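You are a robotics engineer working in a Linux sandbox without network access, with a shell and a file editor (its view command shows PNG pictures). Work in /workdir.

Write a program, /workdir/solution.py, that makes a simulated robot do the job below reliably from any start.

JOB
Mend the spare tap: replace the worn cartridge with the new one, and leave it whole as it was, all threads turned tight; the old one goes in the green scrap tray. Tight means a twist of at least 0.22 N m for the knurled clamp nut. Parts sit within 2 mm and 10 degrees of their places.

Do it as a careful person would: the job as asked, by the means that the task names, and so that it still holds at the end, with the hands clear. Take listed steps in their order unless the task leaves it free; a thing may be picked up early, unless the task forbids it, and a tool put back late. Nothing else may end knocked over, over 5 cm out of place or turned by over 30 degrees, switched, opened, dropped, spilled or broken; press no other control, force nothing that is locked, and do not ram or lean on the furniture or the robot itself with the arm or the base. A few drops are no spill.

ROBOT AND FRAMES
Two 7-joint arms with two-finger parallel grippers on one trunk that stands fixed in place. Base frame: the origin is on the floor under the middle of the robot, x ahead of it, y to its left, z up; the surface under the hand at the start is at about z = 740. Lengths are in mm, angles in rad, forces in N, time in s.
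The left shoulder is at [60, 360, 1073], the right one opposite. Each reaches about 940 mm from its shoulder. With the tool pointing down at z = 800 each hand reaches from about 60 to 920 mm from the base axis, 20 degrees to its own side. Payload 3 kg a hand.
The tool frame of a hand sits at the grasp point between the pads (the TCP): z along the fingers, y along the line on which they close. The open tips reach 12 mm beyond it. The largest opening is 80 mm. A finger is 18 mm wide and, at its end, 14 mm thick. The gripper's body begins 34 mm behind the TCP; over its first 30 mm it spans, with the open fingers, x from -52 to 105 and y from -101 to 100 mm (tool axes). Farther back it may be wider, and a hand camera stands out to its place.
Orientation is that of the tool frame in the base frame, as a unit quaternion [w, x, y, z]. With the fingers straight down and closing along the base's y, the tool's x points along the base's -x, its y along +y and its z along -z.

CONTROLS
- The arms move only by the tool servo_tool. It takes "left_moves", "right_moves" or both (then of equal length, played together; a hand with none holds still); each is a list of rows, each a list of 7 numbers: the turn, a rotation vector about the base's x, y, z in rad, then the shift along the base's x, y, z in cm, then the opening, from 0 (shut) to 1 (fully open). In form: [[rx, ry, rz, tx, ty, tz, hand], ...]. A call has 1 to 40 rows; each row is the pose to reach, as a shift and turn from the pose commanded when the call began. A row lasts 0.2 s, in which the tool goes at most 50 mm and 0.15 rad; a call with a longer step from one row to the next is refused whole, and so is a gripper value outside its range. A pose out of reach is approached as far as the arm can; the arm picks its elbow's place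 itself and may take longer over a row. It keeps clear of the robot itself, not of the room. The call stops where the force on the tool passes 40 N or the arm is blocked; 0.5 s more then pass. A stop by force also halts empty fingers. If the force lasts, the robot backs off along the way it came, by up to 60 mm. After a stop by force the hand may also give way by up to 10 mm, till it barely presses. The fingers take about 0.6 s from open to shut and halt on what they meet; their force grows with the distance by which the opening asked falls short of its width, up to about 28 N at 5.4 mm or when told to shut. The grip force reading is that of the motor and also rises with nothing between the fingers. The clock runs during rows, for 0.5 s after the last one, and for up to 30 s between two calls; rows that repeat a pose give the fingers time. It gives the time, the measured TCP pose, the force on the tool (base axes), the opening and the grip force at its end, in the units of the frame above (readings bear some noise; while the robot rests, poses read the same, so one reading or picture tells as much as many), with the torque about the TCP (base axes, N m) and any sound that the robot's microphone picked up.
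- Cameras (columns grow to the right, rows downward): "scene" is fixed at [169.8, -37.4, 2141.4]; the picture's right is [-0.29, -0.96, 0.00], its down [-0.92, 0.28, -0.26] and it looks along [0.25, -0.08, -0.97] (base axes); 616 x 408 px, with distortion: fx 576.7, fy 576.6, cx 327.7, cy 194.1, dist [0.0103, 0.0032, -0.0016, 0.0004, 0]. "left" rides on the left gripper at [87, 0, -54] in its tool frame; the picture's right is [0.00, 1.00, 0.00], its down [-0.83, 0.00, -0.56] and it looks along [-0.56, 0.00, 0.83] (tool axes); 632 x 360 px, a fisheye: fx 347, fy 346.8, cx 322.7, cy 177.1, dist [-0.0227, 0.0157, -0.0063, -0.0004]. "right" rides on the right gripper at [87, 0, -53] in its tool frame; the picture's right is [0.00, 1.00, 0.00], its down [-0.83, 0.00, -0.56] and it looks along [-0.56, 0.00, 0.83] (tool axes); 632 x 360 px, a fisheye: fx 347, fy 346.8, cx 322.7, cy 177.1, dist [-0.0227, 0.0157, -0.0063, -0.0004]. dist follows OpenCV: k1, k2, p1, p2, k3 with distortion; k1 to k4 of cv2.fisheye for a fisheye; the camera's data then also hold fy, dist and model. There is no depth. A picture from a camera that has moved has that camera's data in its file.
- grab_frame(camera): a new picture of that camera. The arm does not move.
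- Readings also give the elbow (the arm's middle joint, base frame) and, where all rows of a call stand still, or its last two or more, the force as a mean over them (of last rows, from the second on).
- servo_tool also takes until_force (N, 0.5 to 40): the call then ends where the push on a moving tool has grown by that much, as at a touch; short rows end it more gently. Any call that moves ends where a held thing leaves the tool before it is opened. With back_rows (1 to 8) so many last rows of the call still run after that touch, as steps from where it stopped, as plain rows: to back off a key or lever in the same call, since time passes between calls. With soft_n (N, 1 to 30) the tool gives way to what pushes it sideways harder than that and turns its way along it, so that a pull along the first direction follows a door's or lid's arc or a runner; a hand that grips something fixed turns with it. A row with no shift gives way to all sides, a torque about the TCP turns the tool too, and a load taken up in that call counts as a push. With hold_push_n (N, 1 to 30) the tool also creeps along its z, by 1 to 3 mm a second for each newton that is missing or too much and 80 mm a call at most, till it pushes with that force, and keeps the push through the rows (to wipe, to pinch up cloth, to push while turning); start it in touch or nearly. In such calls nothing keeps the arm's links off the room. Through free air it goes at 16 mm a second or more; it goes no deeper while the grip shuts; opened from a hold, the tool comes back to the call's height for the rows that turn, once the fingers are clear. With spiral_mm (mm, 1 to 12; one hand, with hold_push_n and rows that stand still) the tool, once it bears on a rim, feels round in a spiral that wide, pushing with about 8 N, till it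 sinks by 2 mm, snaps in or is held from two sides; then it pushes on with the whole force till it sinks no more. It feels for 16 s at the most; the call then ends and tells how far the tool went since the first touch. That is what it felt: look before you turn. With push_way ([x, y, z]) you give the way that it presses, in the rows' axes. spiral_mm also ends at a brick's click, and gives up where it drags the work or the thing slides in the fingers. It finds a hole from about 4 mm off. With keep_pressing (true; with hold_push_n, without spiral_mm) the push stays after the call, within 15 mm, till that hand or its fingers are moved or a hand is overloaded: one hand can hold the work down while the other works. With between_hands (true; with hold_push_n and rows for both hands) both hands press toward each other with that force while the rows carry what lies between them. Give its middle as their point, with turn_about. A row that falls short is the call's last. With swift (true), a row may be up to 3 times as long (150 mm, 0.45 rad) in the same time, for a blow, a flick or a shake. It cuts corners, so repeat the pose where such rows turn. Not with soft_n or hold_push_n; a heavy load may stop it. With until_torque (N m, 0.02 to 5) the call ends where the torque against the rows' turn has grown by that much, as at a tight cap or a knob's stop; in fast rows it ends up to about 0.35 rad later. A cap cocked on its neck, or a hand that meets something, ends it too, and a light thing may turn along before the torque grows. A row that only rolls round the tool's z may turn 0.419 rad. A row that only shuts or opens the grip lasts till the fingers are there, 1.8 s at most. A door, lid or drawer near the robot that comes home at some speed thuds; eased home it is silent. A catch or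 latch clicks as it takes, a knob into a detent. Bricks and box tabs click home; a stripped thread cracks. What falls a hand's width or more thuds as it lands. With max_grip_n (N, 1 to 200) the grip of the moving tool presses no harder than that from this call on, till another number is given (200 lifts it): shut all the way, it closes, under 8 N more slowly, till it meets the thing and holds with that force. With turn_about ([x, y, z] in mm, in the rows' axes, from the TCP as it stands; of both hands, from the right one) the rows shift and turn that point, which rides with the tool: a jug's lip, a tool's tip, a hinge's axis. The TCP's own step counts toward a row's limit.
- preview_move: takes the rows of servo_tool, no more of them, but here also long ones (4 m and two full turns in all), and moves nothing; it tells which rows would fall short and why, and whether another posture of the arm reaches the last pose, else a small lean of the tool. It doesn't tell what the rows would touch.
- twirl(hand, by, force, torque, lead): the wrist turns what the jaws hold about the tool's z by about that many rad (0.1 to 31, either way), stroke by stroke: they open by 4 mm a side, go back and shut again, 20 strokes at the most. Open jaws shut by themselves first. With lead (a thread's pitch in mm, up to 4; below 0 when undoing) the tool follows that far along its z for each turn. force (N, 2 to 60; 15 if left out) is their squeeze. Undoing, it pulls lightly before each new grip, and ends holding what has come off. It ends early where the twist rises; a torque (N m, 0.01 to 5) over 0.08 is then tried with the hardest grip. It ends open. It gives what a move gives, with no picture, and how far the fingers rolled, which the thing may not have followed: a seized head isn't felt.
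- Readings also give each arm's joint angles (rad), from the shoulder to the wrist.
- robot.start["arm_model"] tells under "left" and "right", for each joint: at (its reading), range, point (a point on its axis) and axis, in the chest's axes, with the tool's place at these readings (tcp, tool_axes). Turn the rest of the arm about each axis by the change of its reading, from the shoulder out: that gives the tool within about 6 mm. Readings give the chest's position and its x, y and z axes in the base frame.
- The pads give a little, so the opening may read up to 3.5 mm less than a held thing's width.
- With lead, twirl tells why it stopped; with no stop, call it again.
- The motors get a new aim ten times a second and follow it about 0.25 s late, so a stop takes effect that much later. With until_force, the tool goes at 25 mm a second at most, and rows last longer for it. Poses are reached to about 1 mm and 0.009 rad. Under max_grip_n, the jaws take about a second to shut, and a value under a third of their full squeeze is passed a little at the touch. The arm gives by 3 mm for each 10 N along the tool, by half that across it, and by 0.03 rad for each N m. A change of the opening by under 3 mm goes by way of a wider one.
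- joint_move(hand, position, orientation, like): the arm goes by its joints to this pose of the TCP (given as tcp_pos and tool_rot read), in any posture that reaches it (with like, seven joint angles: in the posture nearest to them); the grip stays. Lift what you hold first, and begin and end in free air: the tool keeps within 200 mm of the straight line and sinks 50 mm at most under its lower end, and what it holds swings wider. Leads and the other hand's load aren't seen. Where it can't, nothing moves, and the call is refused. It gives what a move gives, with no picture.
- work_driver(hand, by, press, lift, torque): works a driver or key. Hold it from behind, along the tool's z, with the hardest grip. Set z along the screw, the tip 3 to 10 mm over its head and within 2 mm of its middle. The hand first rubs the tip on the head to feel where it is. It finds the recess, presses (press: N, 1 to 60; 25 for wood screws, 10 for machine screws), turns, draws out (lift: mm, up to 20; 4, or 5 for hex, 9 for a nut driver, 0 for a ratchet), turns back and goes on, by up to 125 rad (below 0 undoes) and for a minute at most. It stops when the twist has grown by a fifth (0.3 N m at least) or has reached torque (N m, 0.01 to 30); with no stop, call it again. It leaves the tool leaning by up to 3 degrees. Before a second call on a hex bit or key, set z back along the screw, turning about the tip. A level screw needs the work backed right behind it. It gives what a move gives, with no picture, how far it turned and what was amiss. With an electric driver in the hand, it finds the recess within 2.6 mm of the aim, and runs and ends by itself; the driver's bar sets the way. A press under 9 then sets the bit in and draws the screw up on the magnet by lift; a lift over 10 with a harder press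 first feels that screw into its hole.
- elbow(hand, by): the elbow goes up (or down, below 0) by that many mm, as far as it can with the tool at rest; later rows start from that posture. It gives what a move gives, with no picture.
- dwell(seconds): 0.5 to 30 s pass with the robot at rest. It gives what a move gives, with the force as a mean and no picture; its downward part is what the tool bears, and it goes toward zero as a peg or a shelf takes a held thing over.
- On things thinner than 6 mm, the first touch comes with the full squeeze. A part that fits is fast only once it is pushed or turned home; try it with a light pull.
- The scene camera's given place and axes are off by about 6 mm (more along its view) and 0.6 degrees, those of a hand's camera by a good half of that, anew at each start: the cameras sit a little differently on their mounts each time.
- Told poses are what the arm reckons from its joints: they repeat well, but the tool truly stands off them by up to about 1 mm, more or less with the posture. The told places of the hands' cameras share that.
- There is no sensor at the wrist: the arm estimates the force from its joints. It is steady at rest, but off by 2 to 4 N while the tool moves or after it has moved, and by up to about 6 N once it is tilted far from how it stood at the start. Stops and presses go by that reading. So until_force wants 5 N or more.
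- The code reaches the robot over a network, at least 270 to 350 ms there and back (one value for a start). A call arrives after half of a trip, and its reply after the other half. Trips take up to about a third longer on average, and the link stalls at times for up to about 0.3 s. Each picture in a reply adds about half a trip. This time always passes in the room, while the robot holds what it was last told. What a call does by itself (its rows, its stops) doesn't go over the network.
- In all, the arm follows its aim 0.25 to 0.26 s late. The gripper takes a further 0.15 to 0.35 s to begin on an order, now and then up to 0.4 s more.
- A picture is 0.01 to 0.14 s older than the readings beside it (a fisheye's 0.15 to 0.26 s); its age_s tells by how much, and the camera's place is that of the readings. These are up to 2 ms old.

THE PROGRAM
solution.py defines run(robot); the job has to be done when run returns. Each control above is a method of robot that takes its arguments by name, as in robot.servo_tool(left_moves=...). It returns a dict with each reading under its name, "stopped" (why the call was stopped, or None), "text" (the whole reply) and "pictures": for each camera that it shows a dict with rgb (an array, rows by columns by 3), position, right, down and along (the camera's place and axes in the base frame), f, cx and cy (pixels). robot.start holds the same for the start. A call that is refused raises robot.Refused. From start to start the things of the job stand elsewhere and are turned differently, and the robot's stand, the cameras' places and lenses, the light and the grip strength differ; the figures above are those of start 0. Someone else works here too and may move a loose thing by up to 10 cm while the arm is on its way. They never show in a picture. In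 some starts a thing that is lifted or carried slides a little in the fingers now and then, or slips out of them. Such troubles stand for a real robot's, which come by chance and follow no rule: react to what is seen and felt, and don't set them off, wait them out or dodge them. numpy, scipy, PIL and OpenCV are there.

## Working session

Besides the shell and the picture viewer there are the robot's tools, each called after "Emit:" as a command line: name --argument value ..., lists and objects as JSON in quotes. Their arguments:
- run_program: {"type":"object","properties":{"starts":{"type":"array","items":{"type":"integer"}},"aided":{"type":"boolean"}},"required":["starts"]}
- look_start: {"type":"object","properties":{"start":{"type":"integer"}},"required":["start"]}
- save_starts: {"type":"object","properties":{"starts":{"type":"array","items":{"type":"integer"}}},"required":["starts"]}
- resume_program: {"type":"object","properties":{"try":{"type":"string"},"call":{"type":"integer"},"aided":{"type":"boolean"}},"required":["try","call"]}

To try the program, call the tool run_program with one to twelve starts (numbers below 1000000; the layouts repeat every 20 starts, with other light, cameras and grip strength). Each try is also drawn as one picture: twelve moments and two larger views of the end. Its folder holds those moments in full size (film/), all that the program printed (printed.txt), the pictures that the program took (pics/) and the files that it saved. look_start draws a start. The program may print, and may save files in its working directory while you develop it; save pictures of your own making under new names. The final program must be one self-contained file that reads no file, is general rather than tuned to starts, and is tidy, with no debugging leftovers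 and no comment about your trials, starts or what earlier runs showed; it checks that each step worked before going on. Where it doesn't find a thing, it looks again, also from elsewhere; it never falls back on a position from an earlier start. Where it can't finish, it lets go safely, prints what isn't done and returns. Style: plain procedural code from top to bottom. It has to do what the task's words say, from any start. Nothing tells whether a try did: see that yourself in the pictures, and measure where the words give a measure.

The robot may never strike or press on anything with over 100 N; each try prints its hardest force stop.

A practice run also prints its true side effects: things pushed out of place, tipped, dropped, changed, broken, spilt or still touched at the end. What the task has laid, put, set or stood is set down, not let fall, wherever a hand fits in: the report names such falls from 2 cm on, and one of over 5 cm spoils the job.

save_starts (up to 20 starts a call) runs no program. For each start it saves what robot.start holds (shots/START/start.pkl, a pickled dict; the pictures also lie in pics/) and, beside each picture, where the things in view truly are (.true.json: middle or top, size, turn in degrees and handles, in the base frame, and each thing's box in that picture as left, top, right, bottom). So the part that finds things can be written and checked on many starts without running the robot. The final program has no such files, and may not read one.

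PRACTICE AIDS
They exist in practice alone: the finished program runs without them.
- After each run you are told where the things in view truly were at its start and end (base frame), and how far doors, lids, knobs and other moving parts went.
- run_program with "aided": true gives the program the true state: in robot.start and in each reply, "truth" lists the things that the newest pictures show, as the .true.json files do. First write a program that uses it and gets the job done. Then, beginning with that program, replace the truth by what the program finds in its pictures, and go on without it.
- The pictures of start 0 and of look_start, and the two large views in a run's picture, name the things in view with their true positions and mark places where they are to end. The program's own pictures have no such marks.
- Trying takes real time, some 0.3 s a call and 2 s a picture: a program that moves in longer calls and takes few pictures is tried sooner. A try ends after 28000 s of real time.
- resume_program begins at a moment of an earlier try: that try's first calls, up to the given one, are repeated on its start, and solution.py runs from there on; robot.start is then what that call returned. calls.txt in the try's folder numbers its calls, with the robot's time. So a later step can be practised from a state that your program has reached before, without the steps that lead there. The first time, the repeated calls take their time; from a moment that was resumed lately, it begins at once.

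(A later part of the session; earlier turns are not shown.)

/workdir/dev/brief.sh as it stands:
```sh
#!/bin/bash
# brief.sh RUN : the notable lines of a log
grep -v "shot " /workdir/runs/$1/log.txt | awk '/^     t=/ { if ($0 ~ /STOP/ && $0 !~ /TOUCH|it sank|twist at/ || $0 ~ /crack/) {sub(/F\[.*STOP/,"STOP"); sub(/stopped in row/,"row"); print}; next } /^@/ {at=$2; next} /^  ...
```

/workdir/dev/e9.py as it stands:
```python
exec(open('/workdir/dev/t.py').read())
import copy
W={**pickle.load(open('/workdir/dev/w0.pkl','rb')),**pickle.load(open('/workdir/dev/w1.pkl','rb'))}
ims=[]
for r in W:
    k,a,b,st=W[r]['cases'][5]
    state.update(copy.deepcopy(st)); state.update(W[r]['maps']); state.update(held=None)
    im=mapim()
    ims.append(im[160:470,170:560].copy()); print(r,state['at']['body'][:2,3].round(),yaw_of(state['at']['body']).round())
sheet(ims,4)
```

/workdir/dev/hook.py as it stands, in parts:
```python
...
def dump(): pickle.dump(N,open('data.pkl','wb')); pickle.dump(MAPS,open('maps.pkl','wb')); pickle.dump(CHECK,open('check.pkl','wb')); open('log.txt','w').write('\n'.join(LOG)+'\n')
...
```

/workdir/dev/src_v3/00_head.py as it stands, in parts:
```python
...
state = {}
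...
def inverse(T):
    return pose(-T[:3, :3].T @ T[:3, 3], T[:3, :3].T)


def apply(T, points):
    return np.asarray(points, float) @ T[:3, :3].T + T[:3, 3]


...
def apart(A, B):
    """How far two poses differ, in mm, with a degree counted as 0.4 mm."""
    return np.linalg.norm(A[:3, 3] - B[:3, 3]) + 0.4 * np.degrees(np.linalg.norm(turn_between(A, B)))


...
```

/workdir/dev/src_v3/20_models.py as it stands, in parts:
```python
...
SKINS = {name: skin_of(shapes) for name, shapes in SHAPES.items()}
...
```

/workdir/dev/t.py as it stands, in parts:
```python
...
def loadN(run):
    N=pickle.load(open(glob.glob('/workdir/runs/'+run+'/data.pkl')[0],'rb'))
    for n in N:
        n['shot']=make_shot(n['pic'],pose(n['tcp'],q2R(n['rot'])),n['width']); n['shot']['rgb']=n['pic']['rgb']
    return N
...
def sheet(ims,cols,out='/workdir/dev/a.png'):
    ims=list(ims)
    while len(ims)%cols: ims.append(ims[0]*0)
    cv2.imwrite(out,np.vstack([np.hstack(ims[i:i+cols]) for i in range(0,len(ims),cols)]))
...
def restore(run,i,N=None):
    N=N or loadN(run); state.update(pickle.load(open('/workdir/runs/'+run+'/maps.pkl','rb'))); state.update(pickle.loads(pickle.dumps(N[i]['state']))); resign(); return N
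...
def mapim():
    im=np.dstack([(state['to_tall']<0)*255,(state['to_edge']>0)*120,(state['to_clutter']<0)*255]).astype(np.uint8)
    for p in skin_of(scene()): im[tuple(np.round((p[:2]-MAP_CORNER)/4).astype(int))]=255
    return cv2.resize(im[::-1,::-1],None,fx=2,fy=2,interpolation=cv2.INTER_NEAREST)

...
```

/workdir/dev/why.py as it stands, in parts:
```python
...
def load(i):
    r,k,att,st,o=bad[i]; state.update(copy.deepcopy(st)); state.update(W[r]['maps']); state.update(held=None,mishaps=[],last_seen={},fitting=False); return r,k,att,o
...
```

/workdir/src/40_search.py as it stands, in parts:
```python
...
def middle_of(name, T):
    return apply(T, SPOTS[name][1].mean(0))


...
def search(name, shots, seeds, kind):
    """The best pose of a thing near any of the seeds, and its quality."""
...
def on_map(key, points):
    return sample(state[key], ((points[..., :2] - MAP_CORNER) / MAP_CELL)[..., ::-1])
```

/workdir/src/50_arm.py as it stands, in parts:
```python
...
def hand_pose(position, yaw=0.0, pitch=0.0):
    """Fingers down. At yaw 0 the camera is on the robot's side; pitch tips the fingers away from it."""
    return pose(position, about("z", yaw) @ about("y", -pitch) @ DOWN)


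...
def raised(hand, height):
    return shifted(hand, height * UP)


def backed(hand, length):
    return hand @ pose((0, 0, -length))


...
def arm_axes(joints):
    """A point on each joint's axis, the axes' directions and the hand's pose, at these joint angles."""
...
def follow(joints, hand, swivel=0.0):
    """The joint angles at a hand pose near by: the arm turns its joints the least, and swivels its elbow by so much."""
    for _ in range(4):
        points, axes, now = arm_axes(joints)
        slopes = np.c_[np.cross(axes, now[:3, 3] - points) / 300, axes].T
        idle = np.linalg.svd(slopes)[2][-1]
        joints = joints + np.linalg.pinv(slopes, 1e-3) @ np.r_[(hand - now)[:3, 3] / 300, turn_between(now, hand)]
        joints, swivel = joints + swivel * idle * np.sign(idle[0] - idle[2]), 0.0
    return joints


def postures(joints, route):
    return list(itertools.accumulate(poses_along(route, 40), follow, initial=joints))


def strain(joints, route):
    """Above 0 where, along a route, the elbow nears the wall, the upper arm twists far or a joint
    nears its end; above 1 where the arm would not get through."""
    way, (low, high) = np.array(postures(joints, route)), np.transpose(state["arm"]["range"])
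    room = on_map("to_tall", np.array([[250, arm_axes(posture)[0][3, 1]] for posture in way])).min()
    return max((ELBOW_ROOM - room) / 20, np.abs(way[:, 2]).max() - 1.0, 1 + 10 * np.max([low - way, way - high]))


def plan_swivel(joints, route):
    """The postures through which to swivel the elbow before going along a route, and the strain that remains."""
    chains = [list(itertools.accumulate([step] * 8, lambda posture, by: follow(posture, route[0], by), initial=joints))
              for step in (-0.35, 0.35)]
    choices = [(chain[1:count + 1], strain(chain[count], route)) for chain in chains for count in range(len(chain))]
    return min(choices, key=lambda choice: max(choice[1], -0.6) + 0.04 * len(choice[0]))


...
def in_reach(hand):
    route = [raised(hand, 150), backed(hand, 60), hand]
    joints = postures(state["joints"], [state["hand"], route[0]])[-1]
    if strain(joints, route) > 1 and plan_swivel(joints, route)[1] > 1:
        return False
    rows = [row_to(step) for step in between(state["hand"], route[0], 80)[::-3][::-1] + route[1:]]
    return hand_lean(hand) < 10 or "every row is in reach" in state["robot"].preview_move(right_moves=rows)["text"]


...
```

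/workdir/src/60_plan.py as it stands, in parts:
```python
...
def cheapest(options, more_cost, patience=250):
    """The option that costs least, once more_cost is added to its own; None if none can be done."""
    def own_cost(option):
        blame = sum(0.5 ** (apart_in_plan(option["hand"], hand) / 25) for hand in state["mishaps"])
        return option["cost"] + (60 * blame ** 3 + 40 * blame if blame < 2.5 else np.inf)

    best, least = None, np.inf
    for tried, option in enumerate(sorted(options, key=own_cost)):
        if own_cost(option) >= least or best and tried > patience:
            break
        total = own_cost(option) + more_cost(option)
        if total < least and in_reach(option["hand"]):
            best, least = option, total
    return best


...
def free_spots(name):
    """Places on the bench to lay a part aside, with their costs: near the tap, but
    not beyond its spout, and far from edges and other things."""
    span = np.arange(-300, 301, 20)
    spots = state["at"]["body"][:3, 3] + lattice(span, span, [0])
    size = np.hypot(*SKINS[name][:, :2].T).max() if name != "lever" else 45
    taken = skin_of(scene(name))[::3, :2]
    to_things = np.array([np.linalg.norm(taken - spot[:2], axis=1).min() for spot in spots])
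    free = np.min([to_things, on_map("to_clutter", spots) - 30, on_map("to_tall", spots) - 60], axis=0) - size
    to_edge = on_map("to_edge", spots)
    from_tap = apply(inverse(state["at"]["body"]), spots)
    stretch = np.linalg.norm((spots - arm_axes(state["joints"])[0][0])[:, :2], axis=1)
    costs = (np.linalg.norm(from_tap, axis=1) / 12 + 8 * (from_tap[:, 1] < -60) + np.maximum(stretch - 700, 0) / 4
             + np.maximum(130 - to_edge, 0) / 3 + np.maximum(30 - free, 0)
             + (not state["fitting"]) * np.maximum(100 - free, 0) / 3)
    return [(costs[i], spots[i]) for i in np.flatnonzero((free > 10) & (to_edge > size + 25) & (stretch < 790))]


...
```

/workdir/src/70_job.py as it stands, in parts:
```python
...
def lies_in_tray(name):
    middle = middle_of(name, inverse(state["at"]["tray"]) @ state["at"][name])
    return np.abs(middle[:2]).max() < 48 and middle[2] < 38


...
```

Emit:
run_program --starts '[9,10,13,14]' --aided true

```text
start 9: the program ran to its end; ended at 838 s after 502 calls; force stops 0; side effects: tp lever was dropped, not set down; tp dome was dropped, not set down; tp nut was dropped, not set down; picture: runs/029_start9/film.png
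truly, at the start (base frame, mm): new cartridge middle [618.0, -60.0, 779.0], turned 76.0 degrees; spare tap lever middle [526.0, -187.0, 902.0], turned -90.0 degrees; brass dome middle [560.0, -187.0, 869.0], turned -90.0 degrees; green scrap tray top [515.0, -22.0, 744.0], turned -90.0 degrees; knurled hub nut middle [615.0, 128.0, 749.0], turned -90.0 degrees; green scrap tray middle [515.0, -22.0, 754.0], turned -90.0 degrees; blue jet middle [525.0, 158.0, 757.0], turned -90.0 degrees; salt cap middle [705.0, 178.0, 756.0], turned -90.0 degrees; blue jet middle [485.0, 158.0, 757.0], turned -90.0 degrees; salt strainer middle [615.0, 198.0, 756.0], turned -90.0 degrees; white jet middle [525.0, 203.0, 757.0], turned -90.0 degrees; white jet middle [485.0, 203.0, 757.0], turned -90.0 degrees; jet holder middle [505.0, 203.0, 747.0], turned -90.0 degrees; white jet middle [525.0, 248.0, 757.0], turned -90.0 degrees; spare tap body middle [560.0, -225.0, 808.0], turned -90.0 degrees; white jet middle [485.0, 248.0, 757.0], turned -90.0 degrees
truly, at the end (base frame, mm): new cartridge middle [559.0, -187.0, 868.0], turned 90.0 degrees; spare tap lever middle [657.0, 4.0, 752.0], turned -98.0 degrees; knurled clamp nut middle [559.0, -186.0, 863.0], turned 74.0 degrees; brass dome middle [651.0, -209.0, 767.0], turned -88.0 degrees; worn cartridge middle [502.0, -67.0, 777.0], turned -42.0 degrees; green scrap tray top [515.0, -23.0, 744.0], turned -90.0 degrees; tap leaflet middle [780.0, -309.0, 888.0], turned -84.0 degrees; spare tap body middle [558.0, -225.0, 808.0], turned -91.0 degrees; green scrap tray middle [515.0, -23.0, 754.0], turned -90.0 degrees
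lever: injected drop
nut: injected drop
old: injected drop
new: injected drop
ring: injected drop
dome: injected drop
Could not put back the dome: there is no room to grip it.
Not done: put back the dome; put back the lever; see that the worn cartridge is still in the tray

start 10: the program ran to its end; ended at 789 s after 377 calls; force stops 0; side effects: none; picture: runs/029_start10/film.png
truly, at the start (base frame, mm): new cartridge middle [602.0, -148.0, 779.0], turned 116.0 degrees; spare tap lever middle [426.0, -187.0, 902.0], turned -90.0 degrees; brass dome middle [460.0, -187.0, 869.0], turned -90.0 degrees; green scrap tray top [437.0, -18.0, 744.0], turned 2.0 degrees; spare tap body middle [460.0, -225.0, 808.0], turned -90.0 degrees; blue jet middle [425.0, 158.0, 757.0], turned -90.0 degrees; blue jet middle [385.0, 158.0, 757.0], turned -90.0 degrees; green scrap tray middle [437.0, -18.0, 754.0], turned 2.0 degrees; white jet middle [425.0, 203.0, 757.0], turned -90.0 degrees; white jet middle [385.0, 203.0, 757.0], turned -90.0 degrees; knurled hub nut middle [515.0, 128.0, 749.0], turned -90.0 degrees; jet holder middle [405.0, 203.0, 747.0], turned -90.0 degrees; white jet middle [425.0, 248.0, 757.0], turned -90.0 degrees; white jet middle [385.0, 248.0, 757.0], turned -90.0 degrees; salt strainer middle [515.0, 198.0, 756.0], turned -90.0 degrees; tap leaflet middle [729.0, -211.0, 888.0], turned -87.0 degrees
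truly, at the end (base frame, mm): new cartridge middle [460.0, -187.0, 868.0], turned 92.0 degrees; spare tap lever middle [426.0, -188.0, 902.0], turned -88.0 degrees; brass dome middle [460.0, -186.0, 869.0], turned 25.0 degrees; worn cartridge middle [439.0, -19.0, 783.0], turned -60.0 degrees; green scrap tray top [437.0, -18.0, 744.0], turned 2.0 degrees; green scrap tray middle [437.0, -18.0, 754.0], turned 2.0 degrees; spare tap body middle [459.0, -225.0, 808.0], turned -91.0 degrees; blue jet middle [425.0, 158.0, 757.0], turned -90.0 degrees; knurled hub nut middle [515.0, 128.0, 749.0], turned -90.0 degrees; blue jet middle [385.0, 158.0, 757.0], turned -90.0 degrees; tap leaflet middle [731.0, -212.0, 888.0], turned -87.0 degrees; white jet middle [425.0, 203.0, 757.0], turned -90.0 degrees; white jet middle [385.0, 203.0, 757.0], turned -90.0 degrees; jet holder middle [405.0, 203.0, 747.0], turned -90.0 degrees; salt strainer middle [515.0, 198.0, 756.0], turned -90.0 degrees; salt cap middle [604.0, 180.0, 756.0], turned -90.0 degrees
ring: injected drop
old: injected drop
new: injected drop
nut: injected drop
nut: it slipped out of the fingers
dome: it slipped out of the fingers
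dome: injected drop
lever: injected drop
The tap is mended.

start 13: the program ran to its end; ended at 291 s after 138 calls; force stops 0; side effects: tp ring on the floor; picture: runs/029_start13/film.png
truly, at the start (base frame, mm): new cartridge middle [695.0, 30.0, 779.0], turned -115.0 degrees; spare tap lever middle [526.0, -187.0, 902.0], turned -90.0 degrees; brass dome middle [560.0, -187.0, 869.0], turned -90.0 degrees; green scrap tray top [515.0, -22.0, 744.0], turned -90.0 degrees; spare tap body middle [560.0, -225.0, 808.0], turned -90.0 degrees; blue jet middle [525.0, 158.0, 757.0], turned -90.0 degrees; blue jet middle [485.0, 158.0, 757.0], turned -90.0 degrees; white jet middle [525.0, 203.0, 757.0], turned -90.0 degrees; white jet middle [485.0, 203.0, 757.0], turned -90.0 degrees; knurled hub nut middle [615.0, 128.0, 749.0], turned -90.0 degrees; white jet middle [525.0, 248.0, 757.0], turned -90.0 degrees; jet holder middle [505.0, 203.0, 747.0], turned -90.0 degrees; salt strainer middle [615.0, 198.0, 756.0], turned -90.0 degrees; white jet middle [485.0, 248.0, 757.0], turned -90.0 degrees; green scrap tray middle [515.0, -22.0, 754.0], turned -90.0 degrees; salt cap middle [705.0, 178.0, 756.0], turned -90.0 degrees
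truly, at the end (base frame, mm): new cartridge middle [695.0, 30.0, 779.0], turned -115.0 degrees; thrust ring middle [245.0, -516.0, 4.0], turned -115.0 degrees; spare tap lever middle [616.0, -388.0, 752.0], turned -80.0 degrees; knurled clamp nut middle [621.0, 33.0, 753.0], turned -67.0 degrees; brass dome middle [640.0, -46.0, 761.0], turned -92.0 degrees; worn cartridge middle [560.0, -187.0, 868.0], turned -90.0 degrees; green scrap tray top [515.0, -22.0, 744.0], turned -90.0 degrees; spare tap body middle [560.0, -225.0, 808.0], turned -90.0 degrees; green scrap tray middle [515.0, -22.0, 754.0], turned -90.0 degrees; tap leaflet middle [813.0, -161.0, 888.0], turned -90.0 degrees; blue jet middle [485.0, 158.0, 757.0], turned -90.0 degrees
dome: injected drop
nut: it slid in the fingers
ring: injected drop
Could not take off the thrust ring: the ring was not found.
Not done: take off the thrust ring; put the worn cartridge in the tray; put in the new cartridge; put back the thrust ring; screw the clamp nut tight; put back the dome; put back the lever; see that the worn cartridge is still in the tray

start 14: the program ran to its end; ended at 736 s after 388 calls; force stops 0; side effects: tp nut was dropped, not set down; tp cartridge was dropped, not set down; tp lever was dropped, not set down; tp worn was dropped, not set down; picture: runs/029_start14/film.png
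truly, at the start (base frame, mm): new cartridge middle [589.0, 31.0, 779.0], turned 37.0 degrees; spare tap lever middle [476.0, -187.0, 902.0], turned -90.0 degrees; brass dome middle [510.0, -187.0, 869.0], turned -90.0 degrees; green scrap tray top [465.0, -22.0, 744.0], turned -90.0 degrees; tap leaflet middle [718.0, -266.0, 888.0], turned -80.0 degrees; spare tap body middle [510.0, -225.0, 808.0], turned -90.0 degrees; salt cap middle [655.0, 178.0, 756.0], turned -90.0 degrees; knurled hub nut middle [565.0, 128.0, 749.0], turned -90.0 degrees; salt strainer middle [565.0, 198.0, 756.0], turned -90.0 degrees; blue jet middle [475.0, 158.0, 757.0], turned -90.0 degrees; pump cover middle [655.0, 273.0, 757.0], turned -90.0 degrees; white jet middle [475.0, 203.0, 757.0], turned -90.0 degrees; blue jet middle [435.0, 158.0, 757.0], turned -90.0 degrees; white jet middle [475.0, 248.0, 757.0], turned -90.0 degrees
truly, at the end (base frame, mm): new cartridge middle [510.0, -187.0, 868.0], turned -90.0 degrees; spare tap lever middle [476.0, -187.0, 902.0], turned -90.0 degrees; brass dome middle [510.0, -187.0, 869.0], turned -135.0 degrees; worn cartridge middle [466.0, -22.0, 783.0], turned -150.0 degrees; green scrap tray top [465.0, -22.0, 744.0], turned -90.0 degrees; green scrap tray middle [465.0, -22.0, 754.0], turned -90.0 degrees; spare tap body middle [509.0, -225.0, 808.0], turned -90.0 degrees; blue jet middle [475.0, 158.0, 757.0], turned -90.0 degrees; blue jet middle [435.0, 158.0, 757.0], turned -90.0 degrees; knurled hub nut middle [565.0, 128.0, 749.0], turned -90.0 degrees; tap leaflet middle [718.0, -266.0, 888.0], turned -80.0 degrees; white jet middle [475.0, 203.0, 757.0], turned -90.0 degrees; white jet middle [435.0, 203.0, 757.0],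 turned -90.0 degrees; jet holder middle [455.0, 203.0, 747.0], turned -90.0 degrees; salt strainer middle [565.0, 198.0, 756.0], turned -90.0 degrees; salt cap middle [655.0, 178.0, 756.0], turned -90.0 degrees
dome: injected drop
old: injected drop
new: injected drop
ring: injected drop
nut: injected drop
lever: injected drop
The tap is mended.
```

```bash
cd /workdir; for s in 9 13; do echo == $s; dev/brief.sh 029_start$s 150 | grep -v "injected drop"; done
```

```text
== 9
 ** DROP lever at [688.4 7.8 864. ] (@13)
 examine lever 0.55 q=0.55 c=[656.9 2.8 751.1] yaw -8.6 tilt 1.1 TRUE lever(c=[657, 4, 752] yaw -98 tilt 0) 17.9s
 ** DROP nut at [ 554.6 -109.5 950.5] (@44)
 examine nut 0.47 q=0.47 c=[532. -51.5 767.7] yaw -94.6 tilt 148.9 TRUE nut(c=[532, -51, 768] yaw -14 tilt 148) 5.4s
 plan_grasp nut None 0s
 plan_grasp nut cost 2020.5 hand [530.9 -47.5 777.6] y66 lean 15 fall 0 0.7s
 examine nut 0.57 q=0.57 c=[535.6 78.1 764.6] yaw -69.5 tilt 89.6 TRUE nut(c=[536, 79, 765] yaw 21 tilt 90) 1.4s
 confirm nut False q=0.57 c=[535.6 78.1 764.6] yaw -69.5 tilt 89.6 TRUE nut(c=[536, 79, 765] yaw 21 tilt 90) 1.5s
 plan_grasp nut None 0s
 plan_grasp nut cost 1040.7 hand [540.7 68.6 770.3] y-74 lean 35 fall 0 0.7s
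 examine nut 0.67 q=0.67 c=[ 483.7 -353. 751.5] yaw 0 tilt 0.5 TRUE nut(c=[484, -353, 753] yaw 111 tilt 0) 2.1s
 confirm nut False q=0.67 c=[ 483.7 -353. 751.5] yaw 0 tilt 0.5 TRUE nut(c=[484, -353, 753] yaw 111 tilt 0) 2.1s
 ** DROP old at [513.9 -23.2 874.7] (@334)
 examine old 0.37 q=0.37 c=[502.6 -67.4 775.4] yaw -89.7 tilt 63.6 TRUE old(c=[502, -67, 777] yaw -42 tilt 62) 7s
 examine old 0.17 q=0.17 c=[500.4 -99.2 785.5] yaw -168.9 tilt 177.7 TRUE old(c=[502, -67, 777] yaw -42 tilt 62) 7.8s
 examine old 0.41 q=0.41 c=[502.3 -67.8 776.2] yaw -83.8 tilt 62.3 TRUE old(c=[502, -67, 777] yaw -42 tilt 62) 7s
 ** DROP new at [605. -85.7 957.2] (@364)
 examine new 0.60 q=0.60 c=[ 593. -119.8 812.9] yaw -6.6 tilt 0.4 TRUE new(c=[593, -119, 814] yaw 81 tilt 0) 2s
 ** DROP ring at [539.6 72.2 778.4] (@398)
 examine ring 0.74 q=0.74 c=[540.3 73.6 743.2] yaw 0 tilt 1 TRUE ring(c=[540, 74, 744] yaw -50 tilt 0) 1.3s
 examine nut 0.75 q=0.75 c=[ 468. -429.5 752. ] yaw 0 tilt 0.3 TRUE nut(c=[468, -429, 753] yaw 109 tilt 0) 1.6s
 confirm nut False q=0.75 c=[ 468. -429.5 752. ] yaw 0 tilt 0.3 TRUE nut(c=[468, -429, 753] yaw 109 tilt 0) 1.6s
 ** DROP dome at [ 559.5 -298.2 951.8] (@485)
 examine dome 0.59 q=0.59 c=[ 649.9 -210.4 766.3] yaw 170.9 tilt 135.3 TRUE dome(c=[651, -209, 767] yaw -88 tilt 137) 6.4s
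 plan_grasp dome None 0s
 plan_grasp dome None 1.7s
 plan_nudge dome None 5.9s
 !! nudge dome there is no room to grip it (@494)
 !! pick dome there is no room to grip it (@494)
== 13
 ** DROP dome at [ 559.2 -186.8 947.6] (@28)
 examine dome 0.62 q=0.62 c=[ 559.7 -186.9 869.2] yaw 0.1 tilt 0.4 TRUE dome(c=[560, -187, 870] yaw -91 tilt 0) 1.4s
 check_grasp nut False q=0.58 c=[619.7 32.2 780.8] yaw 105.3 tilt 0.1 TRUE nut(c=[620, 32, 781] yaw -67 tilt 1) 
 !! set_down nut it slid in the fingers (@55)
 ** DROP ring at [ 542.3 -272.6 936.7] (@100)
 examine ring 0.22 q=0.22 c=[ 533.3 -307.2 785.7] yaw 93.7 tilt 62.6 TRUE ring(c=[245, -516, 4] yaw -115 tilt 0) 2.8s
 examine ring 0.23 q=0.23 c=[ 560.8 -188. 856.8] yaw -148.5 tilt 175.9 TRUE ring(c=[245, -516, 4] yaw -115 tilt 0) 4.7s
 !! locate ring the ring was not found (@108)
```

```bash
cd /workdir && cat > dev/e11.py <<'E'
exec(open('/workdir/dev/t.py').read())
N=loadN('029_start9'); print(len(N),[n['tag'] for n in N[-3:]])
restore('029_start9',len(N)-1,N)
C=pickle.load(open('/workdir/runs/029_start9/check.pkl','rb'))
sh=[n['shot'] for n in N[-2:]]
s,T=search('dome',sh,[np.array([650,-210,770.])],'leaning'); state['at']['dome']=T
pickle.dump({k:v for k,v in state.items() if k!='robot'},open('/workdir/dev/s9.pkl','wb'))
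im=mapim()[110:470,100:732]; im=cv2.copyMakeBorder(im,0,0,0,632-im.shape[1],0)
sheet([x['rgb'][::-1,::-1,::-1] for x in sh]+[im],2)
E
python3 dev/e11.py
```

```text
70 ['pick dome', 'put_on dome', 'put_on dome']
```

View /workdir/dev/a.png

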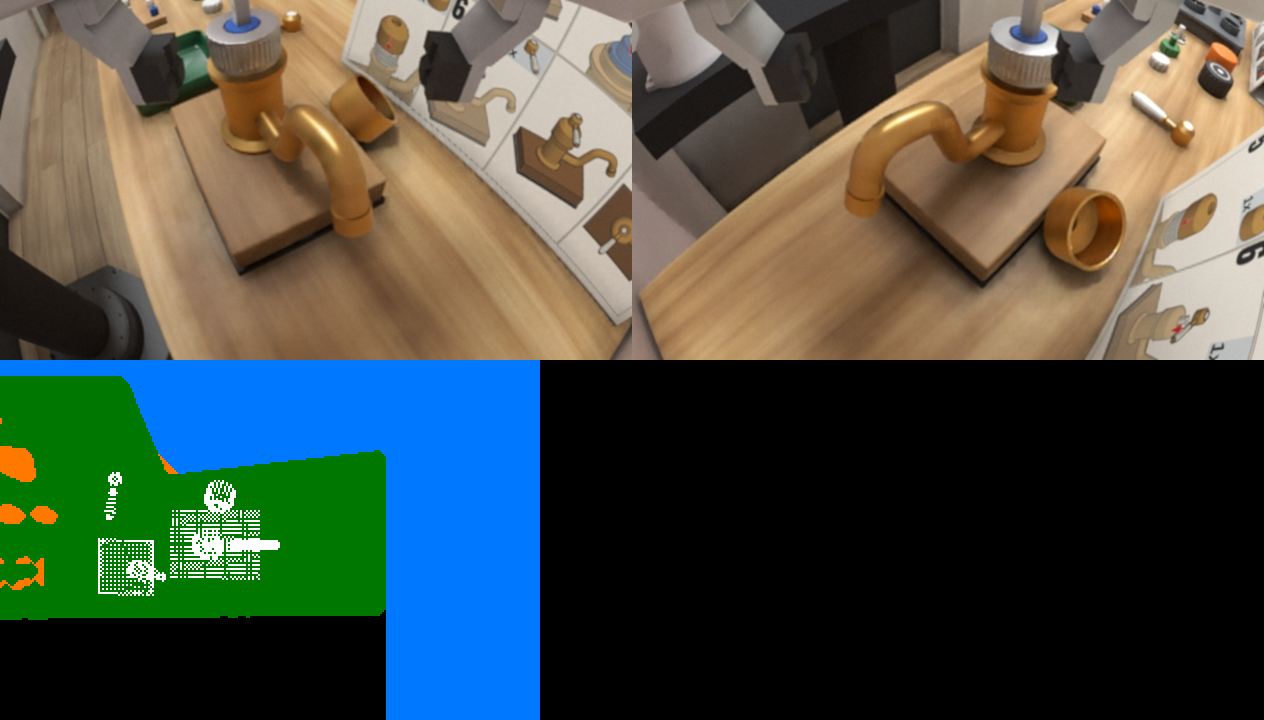

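```bash
cd /workdir && for f in runs/*/log.txt; do grep -H -B6 "slipped out" $f | grep -E "left the tool|slipped out" | sed 's/F\[.*STOP//; s/runs\///; s/\/log.txt.//; s/  */ /g' | cut -c1-110 ; done | uniq | tail -50; for s in 10 14; do echo == $s; dev/brief.sh 029_start$s 130 | grep -v "injected drop" | grep -v "plan_grasp.*None"; done
```

```text
019_start5 !! set_down lever it slipped out of the fingers
023_start7 !! set_down dome it slipped out of the fingers
023_start7 !! set_down old it slipped out of the fingers
023_start8 !! set_down nut it slipped out of the fingers
025_start7 !! set_down new it slipped out of the fingers
025_start7 !! pick old it slipped out of the fingers
025_start7 !! set_down nut it slipped out of the fingers
025_start7 !! pick old it slipped out of the fingers
025_start7 !! put_on ring it slipped out of the fingers
026_start8 !! set_down ring it slipped out of the fingers
026_start8 !! set_down old it slipped out of the fingers
026_start8 !! put_on new it slipped out of the fingers
026_start8 !! put_on dome it slipped out of the fingers
026_start8 !! put_on lever it slipped out of the fingers
027_start10 t=41 [ 460.2 -186.3 940. ] y-0 t3 stopped in row 9: the held thing left the tool 
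027_start10 !! pick lever it slipped out of the fingers
028_start4 t=230 [ 560.2 -186.5 935.3] y0 t0 stopped in row 10: the held thing left the tool 
028_start4 !! pick old it slipped out of the fingers
029_start10 t=394 [538.8 -44.1 811.3] y42 t1 stopped in row 11: the held thing left the tool 
029_start10 !! pick nut it slipped out of the fingers
029_start10 t=543 [559.8 33.4 952.7] y30 t0 stopped in row 6: the held thing left the tool 
029_start10 !! put_on dome it slipped out of the fingers
== 10
 ** DROP ring at [ 440. -405.8 761.6] (@87)
 examine ring 0.82 q=0.82 c=[ 439.3 -405.8 743.5] yaw 0 tilt 0.3 TRUE ring(c=[440, -406, 744] yaw -70 tilt 0) 2s
 ** DROP old at [ 456.4 -158.5 958.1] (@103)
 examine old 0.14 q=0.14 c=[ 461.5 -187.3 863.5] yaw -2.1 tilt 3.8 TRUE old(c=[457, -169, 898] yaw -87 tilt 0) 6.2s
 examine old 0.50 q=0.50 c=[ 457.1 -169. 897.3] yaw 3.6 tilt 0.8 TRUE old(c=[457, -169, 898] yaw -87 tilt 0) 8s
 ** DROP new at [ 460.6 -186.5 906.3] (@135)
 examine new 0.56 q=0.56 c=[ 459.6 -186.9 867.2] yaw 0.1 tilt 0.2 TRUE new(c=[460, -187, 868] yaw 90 tilt 0) 1.9s
 ** DROP nut at [538.8 -45.9 922.2] (@170)
 examine nut 0.69 q=0.69 c=[537.8 -45.1 751.8] yaw 0 tilt 0.7 TRUE nut(c=[538, -45, 753] yaw -86 tilt 0) 1.6s
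 t=394 [538.8 -44.1 811.3] y42 t1 STOP row 11: the held thing left the tool 
 !! pick nut it slipped out of the fingers (@178)
 examine nut 0.72 q=0.72 c=[535.9 -39.8 752.1] yaw 0 tilt 0.3 TRUE nut(c=[536, -40, 753] yaw -85 tilt 0) 1.7s
 t=543 [559.8 33.4 952.7] y30 t0 STOP row 6: the held thing left the tool 
 !! put_on dome it slipped out of the fingers (@249)
 examine dome 0.38 q=0.38 c=[ 603.6 -107.4 770.5] yaw -73.6 tilt 94 TRUE dome(c=[605, -99, 769] yaw -170 tilt 90) 7.2s
 examine dome 0.23 q=0.23 c=[ 456.6 -183.4 805.1] yaw 137.5 tilt 85.1 TRUE dome(c=[605, -99, 769] yaw -170 tilt 90) 7.4s
 examine dome 0.54 q=0.54 c=[605.4 -98.4 768.7] yaw 99.6 tilt 88.7 TRUE dome(c=[605, -99, 769] yaw -170 tilt 90) 7.4s
 plan_grasp dome cost 2009.9 hand [603.3 -94.3 773.8] y97 lean 25 fall 0 0.6s
 ** DROP dome at [580.9 -44.9 864.1] (@257)
 examine dome 0.25 q=0.25 c=[ 462.7 -186.3 868.8] yaw -0.8 tilt 3.7 TRUE dome(c=[633, 131, 761] yaw 112 tilt 0) 4.4s
 examine dome 0.20 q=0.20 c=[ 460.8 -185. 865.9] yaw -0.9 tilt 6.4 TRUE dome(c=[633, 131, 761] yaw 112 tilt 0) 7.4s
 examine dome 0.66 q=0.66 c=[633. 131. 761.1] yaw 0 tilt 0.2 TRUE dome(c=[633, 131, 761] yaw 112 tilt 0) 2.2s
 ** DROP lever at [ 568.8 -360.5 826. ] (@338)
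 examine lever 0.61 q=0.61 c=[ 537.3 -366.6 751.4] yaw 11 tilt 0.4 TRUE lever(c=[537, -367, 752] yaw -79 tilt 0) 3.7s
== 14
 ** DROP dome at [ 429.4 -347.2 795.3] (@28)
 examine dome 0.73 q=0.73 c=[ 447.6 -346.5 760.7] yaw 0 tilt 0.4 TRUE dome(c=[448, -347, 761] yaw -102 tilt 0) 1.6s
 ** DROP old at [ 495.9 -132.4 958.2] (@107)
 examine old 0.53 q=0.53 c=[ 493.7 -128.1 812.9] yaw 13.1 tilt 0.2 TRUE old(c=[494, -128, 814] yaw -79 tilt 0) 6.3s
 ** DROP new at [587.7 29.3 931.7] (@137)
 examine new 0.55 q=0.55 c=[594. 82.4 756.2] yaw 78.8 tilt 91.4 TRUE new(c=[594, 82, 757] yaw -6 tilt 90) 1.9s
 plan_grasp new cost 1032.3 hand [595.8 107.4 761.3] y84 lean 21 fall 0 0.2s
 confirm new False q=0.62 c=[593.7 81.9 756.2] yaw 108.8 tilt 91.4 TRUE new(c=[594, 82, 757] yaw -6 tilt 90) 
 plan_grasp new cost 2035.4 hand [592.9 90. 761.8] y85 lean 15 fall 0 0.2s
 plan_grasp new cost 1050.4 hand [584.1 42.2 762.3] y31 lean 20 fall 7.1 0.2s
 examine new 0.65 q=0.65 c=[464.1 78. 777.7] yaw 41.8 tilt 0.4 TRUE new(c=[464, 78, 779] yaw -46 tilt 0) 2.5s
 confirm new False q=0.20 c=[490.9 71.6 778.7] yaw -0.6 tilt 0 TRUE new(c=[464, 78, 779] yaw -46 tilt 0) 2.7s
 ** DROP ring at [ 588.5 -385.7 908.8] (@233)
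 examine ring 0.74 q=0.74 c=[ 591.2 -386.9 743.6] yaw 0 tilt 0.8 TRUE ring(c=[591, -387, 744] yaw -110 tilt 0) 1.4s
 ** DROP nut at [564.6 -82.8 948.9] (@265)
 examine nut 0.68 q=0.68 c=[560.3 -50.3 752.1] yaw -0 tilt 0.3 TRUE nut(c=[561, -50, 753] yaw -101 tilt 0) 1.6s
 ** DROP lever at [ 553.2 -384.3 935.6] (@348)
 examine lever 0.59 q=0.59 c=[ 521.4 -376.3 751.2] yaw -8 tilt 0.5 TRUE lever(c=[522, -376, 752] yaw -98 tilt 0) 3.9s
```

```bash
cd /workdir && python3 - <<'E'
def sub(f,a,b):
    s=open(f).read(); assert s.count(a)==1,(f,a,s.count(a)); open(f,'w').write(s.replace(a,b))
sub('src/60_plan.py','8 * (from_tap[:, 1] < -60)','25 * (from_tap[:, 1] < -60)')
sub('src/60_plan.py','if name != "lever" else 45','if name != "lever" else 30')
sub('src/60_plan.py','on_map("to_clutter", spots) - 30, on_map("to_tall", spots) - 60]','on_map("to_clutter", spots) - 15, on_map("to_tall", spots) - 45]')
sub('src/60_plan.py','np.maximum(30 - free, 0)','np.maximum(25 - free, 0)')
sub('src/70_job.py','''    middle = middle_of(name, inverse(state["at"]["tray"]) @ state["at"][name])
    return np.abs(middle[:2]).max() < 48 and middle[2] < 38
''','''    skin = apply(inverse(state["at"]["tray"]) @ state["at"][name], SKINS[name])
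    return np.abs(skin[:, :2]).max() < 57 and skin[:, 2].min() < 12
''')
E
(python3 dev/worlds.py dev/w0.pkl 012_start20 012_start21 012_start22 012_start23 012_start24 022_start3 > dev/o1.txt 2>&1 &
python3 dev/worlds.py dev/w1.pkl 012_start25 012_start26 012_start27 012_start28 012_start29 019_start16 > dev/o2.txt 2>&1; wait); cat dev/o1.txt dev/o2.txt | head -50; sed -i 's/im\[160:470,170:560\]/im[160:420,110:500]/' dev/e9.py; python3 dev/e9.py > /dev/null
```

```text
start20 tap [ 560. -187.] l[ 25 155] d[  0 220] n[-80 240] r[100  60] o[117 183] y36 y-10 y25 y50 y30 2s
start21 tap [ 510. -187.] l[ 89 185] d[ 60 120] n[ 60 240] r[-20 260] o[-45 165] y8 y115 y70 y30 y10 4s
start22 tap [ 560. -237.] l[129 225] d[  0 260] n[100 100] r[  80 -180] o[-45 165] y55 y10 y5 y35 y10 10s
start23 tap [ 611. -187.] l[  5 155] d[ 80 120] n[-20 240] r[120   0] o[ 86 229] y-22 y-40 y30 y90 y30 9s
start24 tap [ 560. -187.] l[ 85 155] d[  0 260] n[ 60 220] r[100  80] o[-45 165] y-9 y5 y-10 y35 y30 4s
start3 tap [ 610. -187.] l[  5 155] d[ 80 120] n[-20 240] r[120   0] o[ 87 229] y-22 y-40 y30 y90 y30 9s
start25 tap [ 460. -187.] l[  89 -175] d[ 60 240] n[-20 260] r[-100  -40] o[-45 165] y-29 y10 y110 y30 y10 7s
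start26 tap [ 560. -187.] l[ 90 247] d[  0 260] n[   0 -220] r[ 40 140] o[-45 165] y-31 y190 y50 y35 y70 4s
start27 tap [ 510. -187.] l[-10 147] d[ 40 120] n[-60 200] r[   0 -220] o[ 45 226] y1 y50 y10 y110 y70 3s
start28 tap [ 460. -187.] l[  89 -175] d[  0 260] n[120 280] r[ 40 180] o[-45 165] y-13 y200 y-40 y35 y10 7s
start29 tap [ 560. -187.] l[ 61 222] d[140 220] n[-20 260] r[  80 -180] o[-45 165] y-14 y10 y100 y30 y145 6s
start16 tap [ 510. -287.] l[180 269] d[100 120] n[ 60 220] r[-20 260] o[-45 165] y-13 y115 y55 y30 y90 6s
```

View /workdir/dev/a.png

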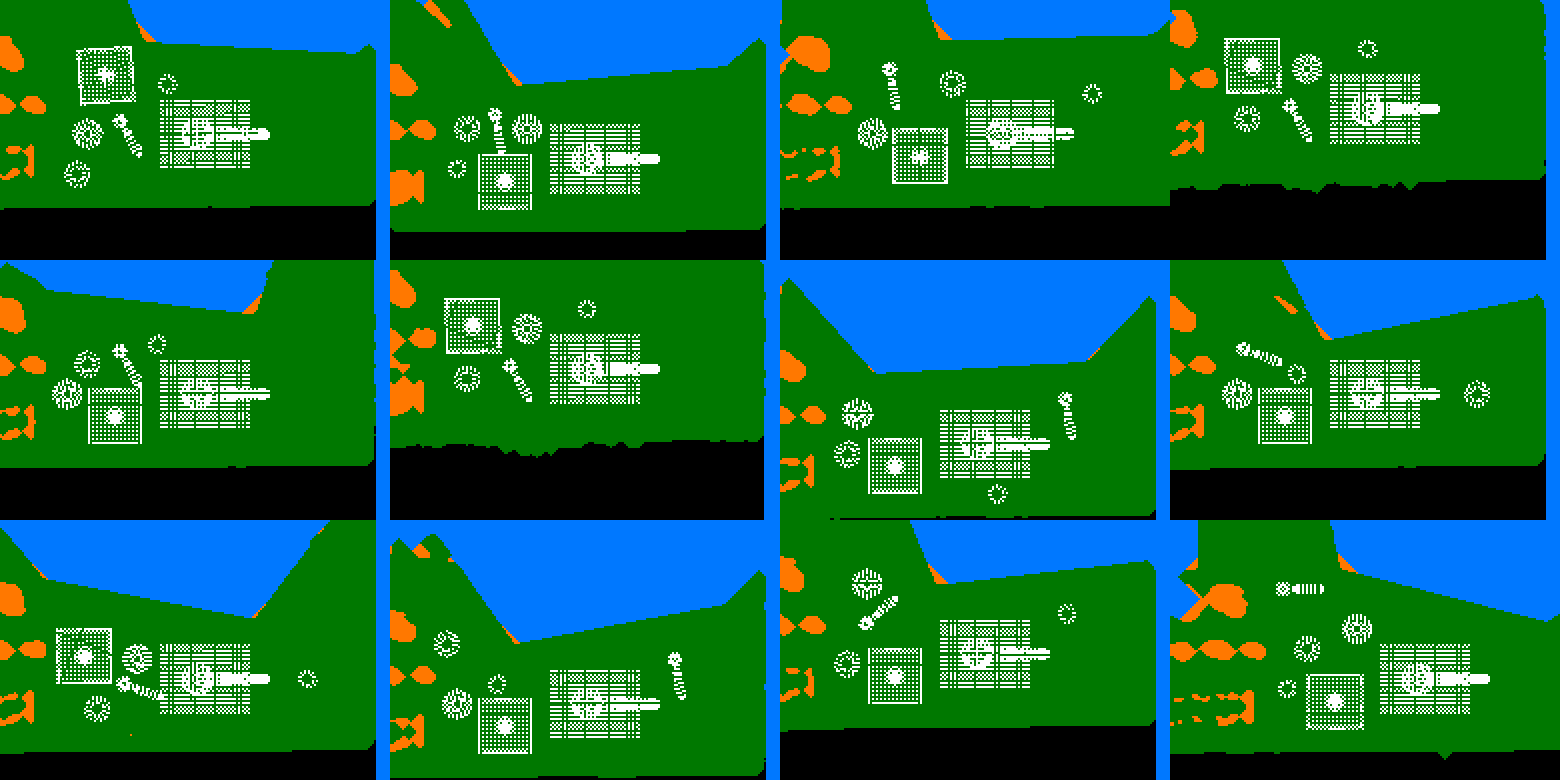

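```bash
cd /workdir && python3 - <<'E'
def sub(f,a,b):
    s=open(f).read(); assert s.count(a)==1,(f,a,s.count(a)); open(f,'w').write(s.replace(a,b))
sub('src/60_plan.py','25 * (from_tap[:, 1] < -60)','8 * (from_tap[:, 1] < -60)')
sub('src/60_plan.py','if name != "lever" else 30','if name != "lever" else 45')
sub('src/60_plan.py','on_map("to_clutter", spots) - 15, on_map("to_tall", spots) - 45]','on_map("to_clutter", spots) - 30, on_map("to_tall", spots) - 60]')
sub('src/60_plan.py','np.maximum(25 - free, 0)','np.maximum(30 - free, 0)')
E
(python3 dev/worlds.py dev/w0.pkl 012_start20 012_start21 012_start22 012_start23 012_start24 022_start3 > dev/o1.txt 2>&1 &
python3 dev/worlds.py dev/w1.pkl 012_start25 012_start26 012_start27 012_start28 012_start29 019_start16 > dev/o2.txt 2>&1; wait)
sed -i 's/^def in_reach(h): NPRE.*$//' dev/mc.py
(timeout 560 python3 dev/mc.py 11 70 > dev/mc1.txt 2>&1 & timeout 560 python3 dev/mc.py 12 70 > dev/mc2.txt 2>&1; wait); cat dev/mc1.txt dev/mc2.txt | grep -v " ok " | cut -c1-150; wc -l dev/mc?.txt
```

```text
Still running in the background as job /tmp/bash_jobs.1000/9e6c8e663dbb (pid 7052).
```

```bash
cat /tmp/bash_jobs.1000/9e6c8e663dbb/stdout; cd /workdir; cat dev/mc1.txt dev/mc2.txt | awk '{t=$(NF-1); sub(/s/,"",t); if (t+0>25) print}' | cut -c1-140
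```

```text
6 22 ring 0 [-21  94   4] NOGRASP 19s 0
12 27 dome 180 [108  13  22] NOGRASP 6s 0
0 26 nut 180 [-60  47  40] NOREST 474s 0
 17 dev/mc1.txt
  1 dev/mc2.txt
 18 total
9 26 dome 180 [ 65 197  22] r2(44>36,f3) r1(24>55,f0) ok 37s 0
16 16 new 0 [ 1 44 63] nudge(25,l39,c85) r1(20>20,f0) ok 282s 0
0 26 nut 180 [-60  47  40] NOREST 474s 0
```

```bash
cd /workdir && python3 - <<'E'
def sub(f,a,b):
    s=open(f).read(); assert s.count(a)==1,(f,a,s.count(a)); open(f,'w').write(s.replace(a,b))
sub('src/50_arm.py','''    route = [raised(hand, 150), backed(hand, 60), hand]
    joints = postures(state["joints"], [state["hand"], route[0]])[-1]
''','''    route, home = [raised(hand, 150), backed(hand, 60), hand], np.array(state["arm"]["at"])
    joints = postures(home, [arm_axes(home)[2], route[0]])[-1]
''')
sub('src/50_arm.py','''    for _ in range(4):
        points, axes, now''','''    for _ in range(3):
        points, axes, now''')
sub('src/60_plan.py','''    best, least = None, np.inf
    for tried,''','''    best, least, too_far = None, np.inf, []
    for tried,''')
sub('src/60_plan.py','''        if total < least and in_reach(option["hand"]):
            best, least = option, total
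''','''        if total < least and len(too_far) < 30 and all(apart(option["hand"], hand) > 25 for hand in too_far):
            if in_reach(option["hand"]):
                best, least = option, total
            else:
                too_far.append(option["hand"])
''')
E
cat > dev/e12.py <<'E'
exec(open('/workdir/dev/t.py').read())
W=pickle.load(open('/workdir/dev/w0.pkl','rb')); state.update(W['012_start20']['maps'])
home=np.array(state['arm']['at']); t=time.time()
for p in [(420,-150),(500,-100),(620,-50),(700,50),(480,-380),(620,-400)]:
  print(p)
  for pitch in (-60,-40,-20,0,20,40,60):
    line=''
    for yaw in range(-75,200,30):
        hand=hand_pose((*p,770),yaw,pitch)
        route=[raised(hand, 150), backed(hand, 60), hand]; j=postures(home,[arm_axes(home)[2],route[0]])[-1]
        s=strain(j,route); s=s if s<1 else plan_swivel(j,route)[1]
        line+=' %4.1f'%s if s>1 else '    .'
    print('  %3d'%pitch,line)
print(time.time()-t)
E
python3 dev/e12.py
```

```text
(420, -150)
  -60     .    .    .    .    .    .    .    .    .  6.2
  -40     .    .    .    .    .    .    .    .    .  4.5
  -20     .    .    .    .    .    .    .    .    .    .
    0     .    .    .    .    .    .    .    .    .    .
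   20     .    .    .    .    .    .    .    .    .    .
   40   4.7  1.2  1.0  4.5  4.6    .    .    .    .    .
   60   5.0  1.7  1.2  7.6  7.7    .    .    .    .    .
(500, -100)
  -60     .    .    .    .    .    .    .    .    .  5.2
  -40     .    .    .    .    .    .    .    .    .    .
  -20     .    .    .    .    .    .    .    .    .    .
    0     .    .    .    .    .    .    .    .    .    .
   20     .    .    .    .    .    .    .    .    .    .
   40     .  1.5  3.5  2.3    .    .    .    .    .    .
   60   2.0  3.3  1.1  6.7    .    .    .    .    .    .
(620, -50)
  -60     .    .  3.3 197.3 89.0  1.1    .    .    .    .
  -40     .    .    .    .    .    .    .    .    .    .
  -20     .    .    .    .    .    .    .    .    .    .
    0     .    .    .    .    .    .    .    .    .    .
   20     .    .    .    .    .    .    .    .    .    .
   40     .    .    .    .    .    .    .    .    .    .
   60     .    .  2.4  2.5    .    .    .    .  6.0 304.9
(700, 50)
  -60     . 11.5 264.7 548.1 905.7 788.9 12.3    .    .    .
  -40     .    .  6.0 194.5 143.5 318.0    .    .    .    .
  -20     .    .    . 12.0  1.7    .    .    .    .    .
    0     .    .    .    .    .    .    .    .    .    .
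   20     .    .    .    .    .    .    .    .    . 117.4
   40   3.0    .    .    .    .    .    .    . 1539.4 500.7
   60  302.8    .    .    .    .    .    . 134.4 808.5 488.1
(480, -380)
  -60     .    .    .    .    .    .    .    .  7.1  8.9
  -40     .    .    .    .    .    .    .    .    .  4.4
  -20     .    .    .    .    .    .    .    .    .  2.0
    0     .    .    .    .    .    .    .    .    .    .
   20     .    .  1.2    .    .    .    .    .    .    .
   40   1.1  1.1  4.8  8.2    .    .    .    .    .    .
   60   7.2  8.6  7.1  8.9    .    .    .    .    .    .
(620, -400)
  -60     .    .  1.1  2.1    .    .    .    .    .  6.3
  -40     .    .    .    .    .    .    .    .    .  9.6
  -20     .    .    .    .    .    .    .    .    .  1.2
    0     .    .    .    .    .    .    .    .    .    .
   20     .    .    .    .    .    .    .    .    .    .
   40     .    .  4.8    .    .    .    .    .    .    .
   60   1.1  6.0  6.6    .    .    .    .    .  1.3    .
17.385207176208496
```

```bash
cd /workdir && (timeout 550 python3 dev/mc.py 11 60 > dev/mc1.txt 2>&1 & timeout 550 python3 dev/mc.py 12 60 > dev/mc2.txt 2>&1; wait); cat dev/mc1.txt dev/mc2.txt | grep -v " ok " | cut -c1-150; wc -l dev/mc?.txt;  cat dev/mc1.txt dev/mc2.txt | awk '{t=$(NF-1); sub(/s/,"",t); if (t+0>25) print}' | cut -c1-140
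```

```text
6 22 ring 0 [-21  94   4] NOGRASP 19s 0
12 27 dome 180 [108  13  22] NOGRASP 7s 0
29 26 lever 90 [ 20 -78  46] NOGRASP 19s 0
35 26 nut 0 [ 36 -56  52] NOGRASP 17s 0
49 28 new 90 [47  5 50] nudge(25,l39,c79) nudge(25,l0,c88) nudge(25,l39,c79) nudge(25,l0,c88) nudge(25,l39,c79) nudge(25,l0,c88) LOOP 67s 0
Counter({'ok': 55, 'NOGRASP': 4, 'LOOP': 1})
33 25 lever 90 [ -12 -115   46] nudge(25,l68,c156) NOGRASP 34s 0
39 26 lever -130 [ 42 -46  50] NOGRASP 10s 0
44 26 ring 0 [ 20 -64  38] NOGRASP 45s 0
49 27 old 90 [  36 -101   50] NOGRASP 14s 0
52 29 new 90 [-22 -49  50] nudge(25,l39,c99) nudge(25,l68,c115) nudge(25,l68,c143) NOGRASP 66s 0
  61 dev/mc1.txt
  53 dev/mc2.txt
 114 total
37 22 ring 0 [-61 220   4] nudge(80,l39,c48) ok 34s 0
49 28 new 90 [47  5 50] nudge(25,l39,c79) nudge(25,l0,c88) nudge(25,l39,c79) nudge(25,l0,c88) nudge(25,l39,c79) nudge(25,l0,c88) LOOP 67s 0
50 28 nut 180 [  36 -182    7] r3(20>20,f0) r2(44>36,f4) r1(20>45,f0) ok 31s 0
2 27 ring 0 [-19 -44  38] nudge(50,l68,c105) r1(20>20,f0) ok 61s 0
17 24 lever -130 [ 4 40 50] nudge(50,l54,c85) r2(24>23,f0) r1(42>33,f0) ok 28s 0
28 28 nut 180 [ 119 -151    7] r3(0>0,f0) r2(44>36,f4) r1(20>45,f0) ok 27s 0
32 23 dome 180 [31 59 55] r2(54>31,f0) r1(35>33,f0) ok 26s 0
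33 25 lever 90 [ -12 -115   46] nudge(25,l68,c156) NOGRASP 34s 0
38 3 nut 180 [-42 -37  40] nudge(25,l68,c80) r2(66>24,f0) r1(24>40,f8) ok 26s 0
44 26 ring 0 [ 20 -64  38] NOGRASP 45s 0
52 29 new 90 [-22 -49  50] nudge(25,l39,c99) nudge(25,l68,c115) nudge(25,l68,c143) NOGRASP 66s 0
```

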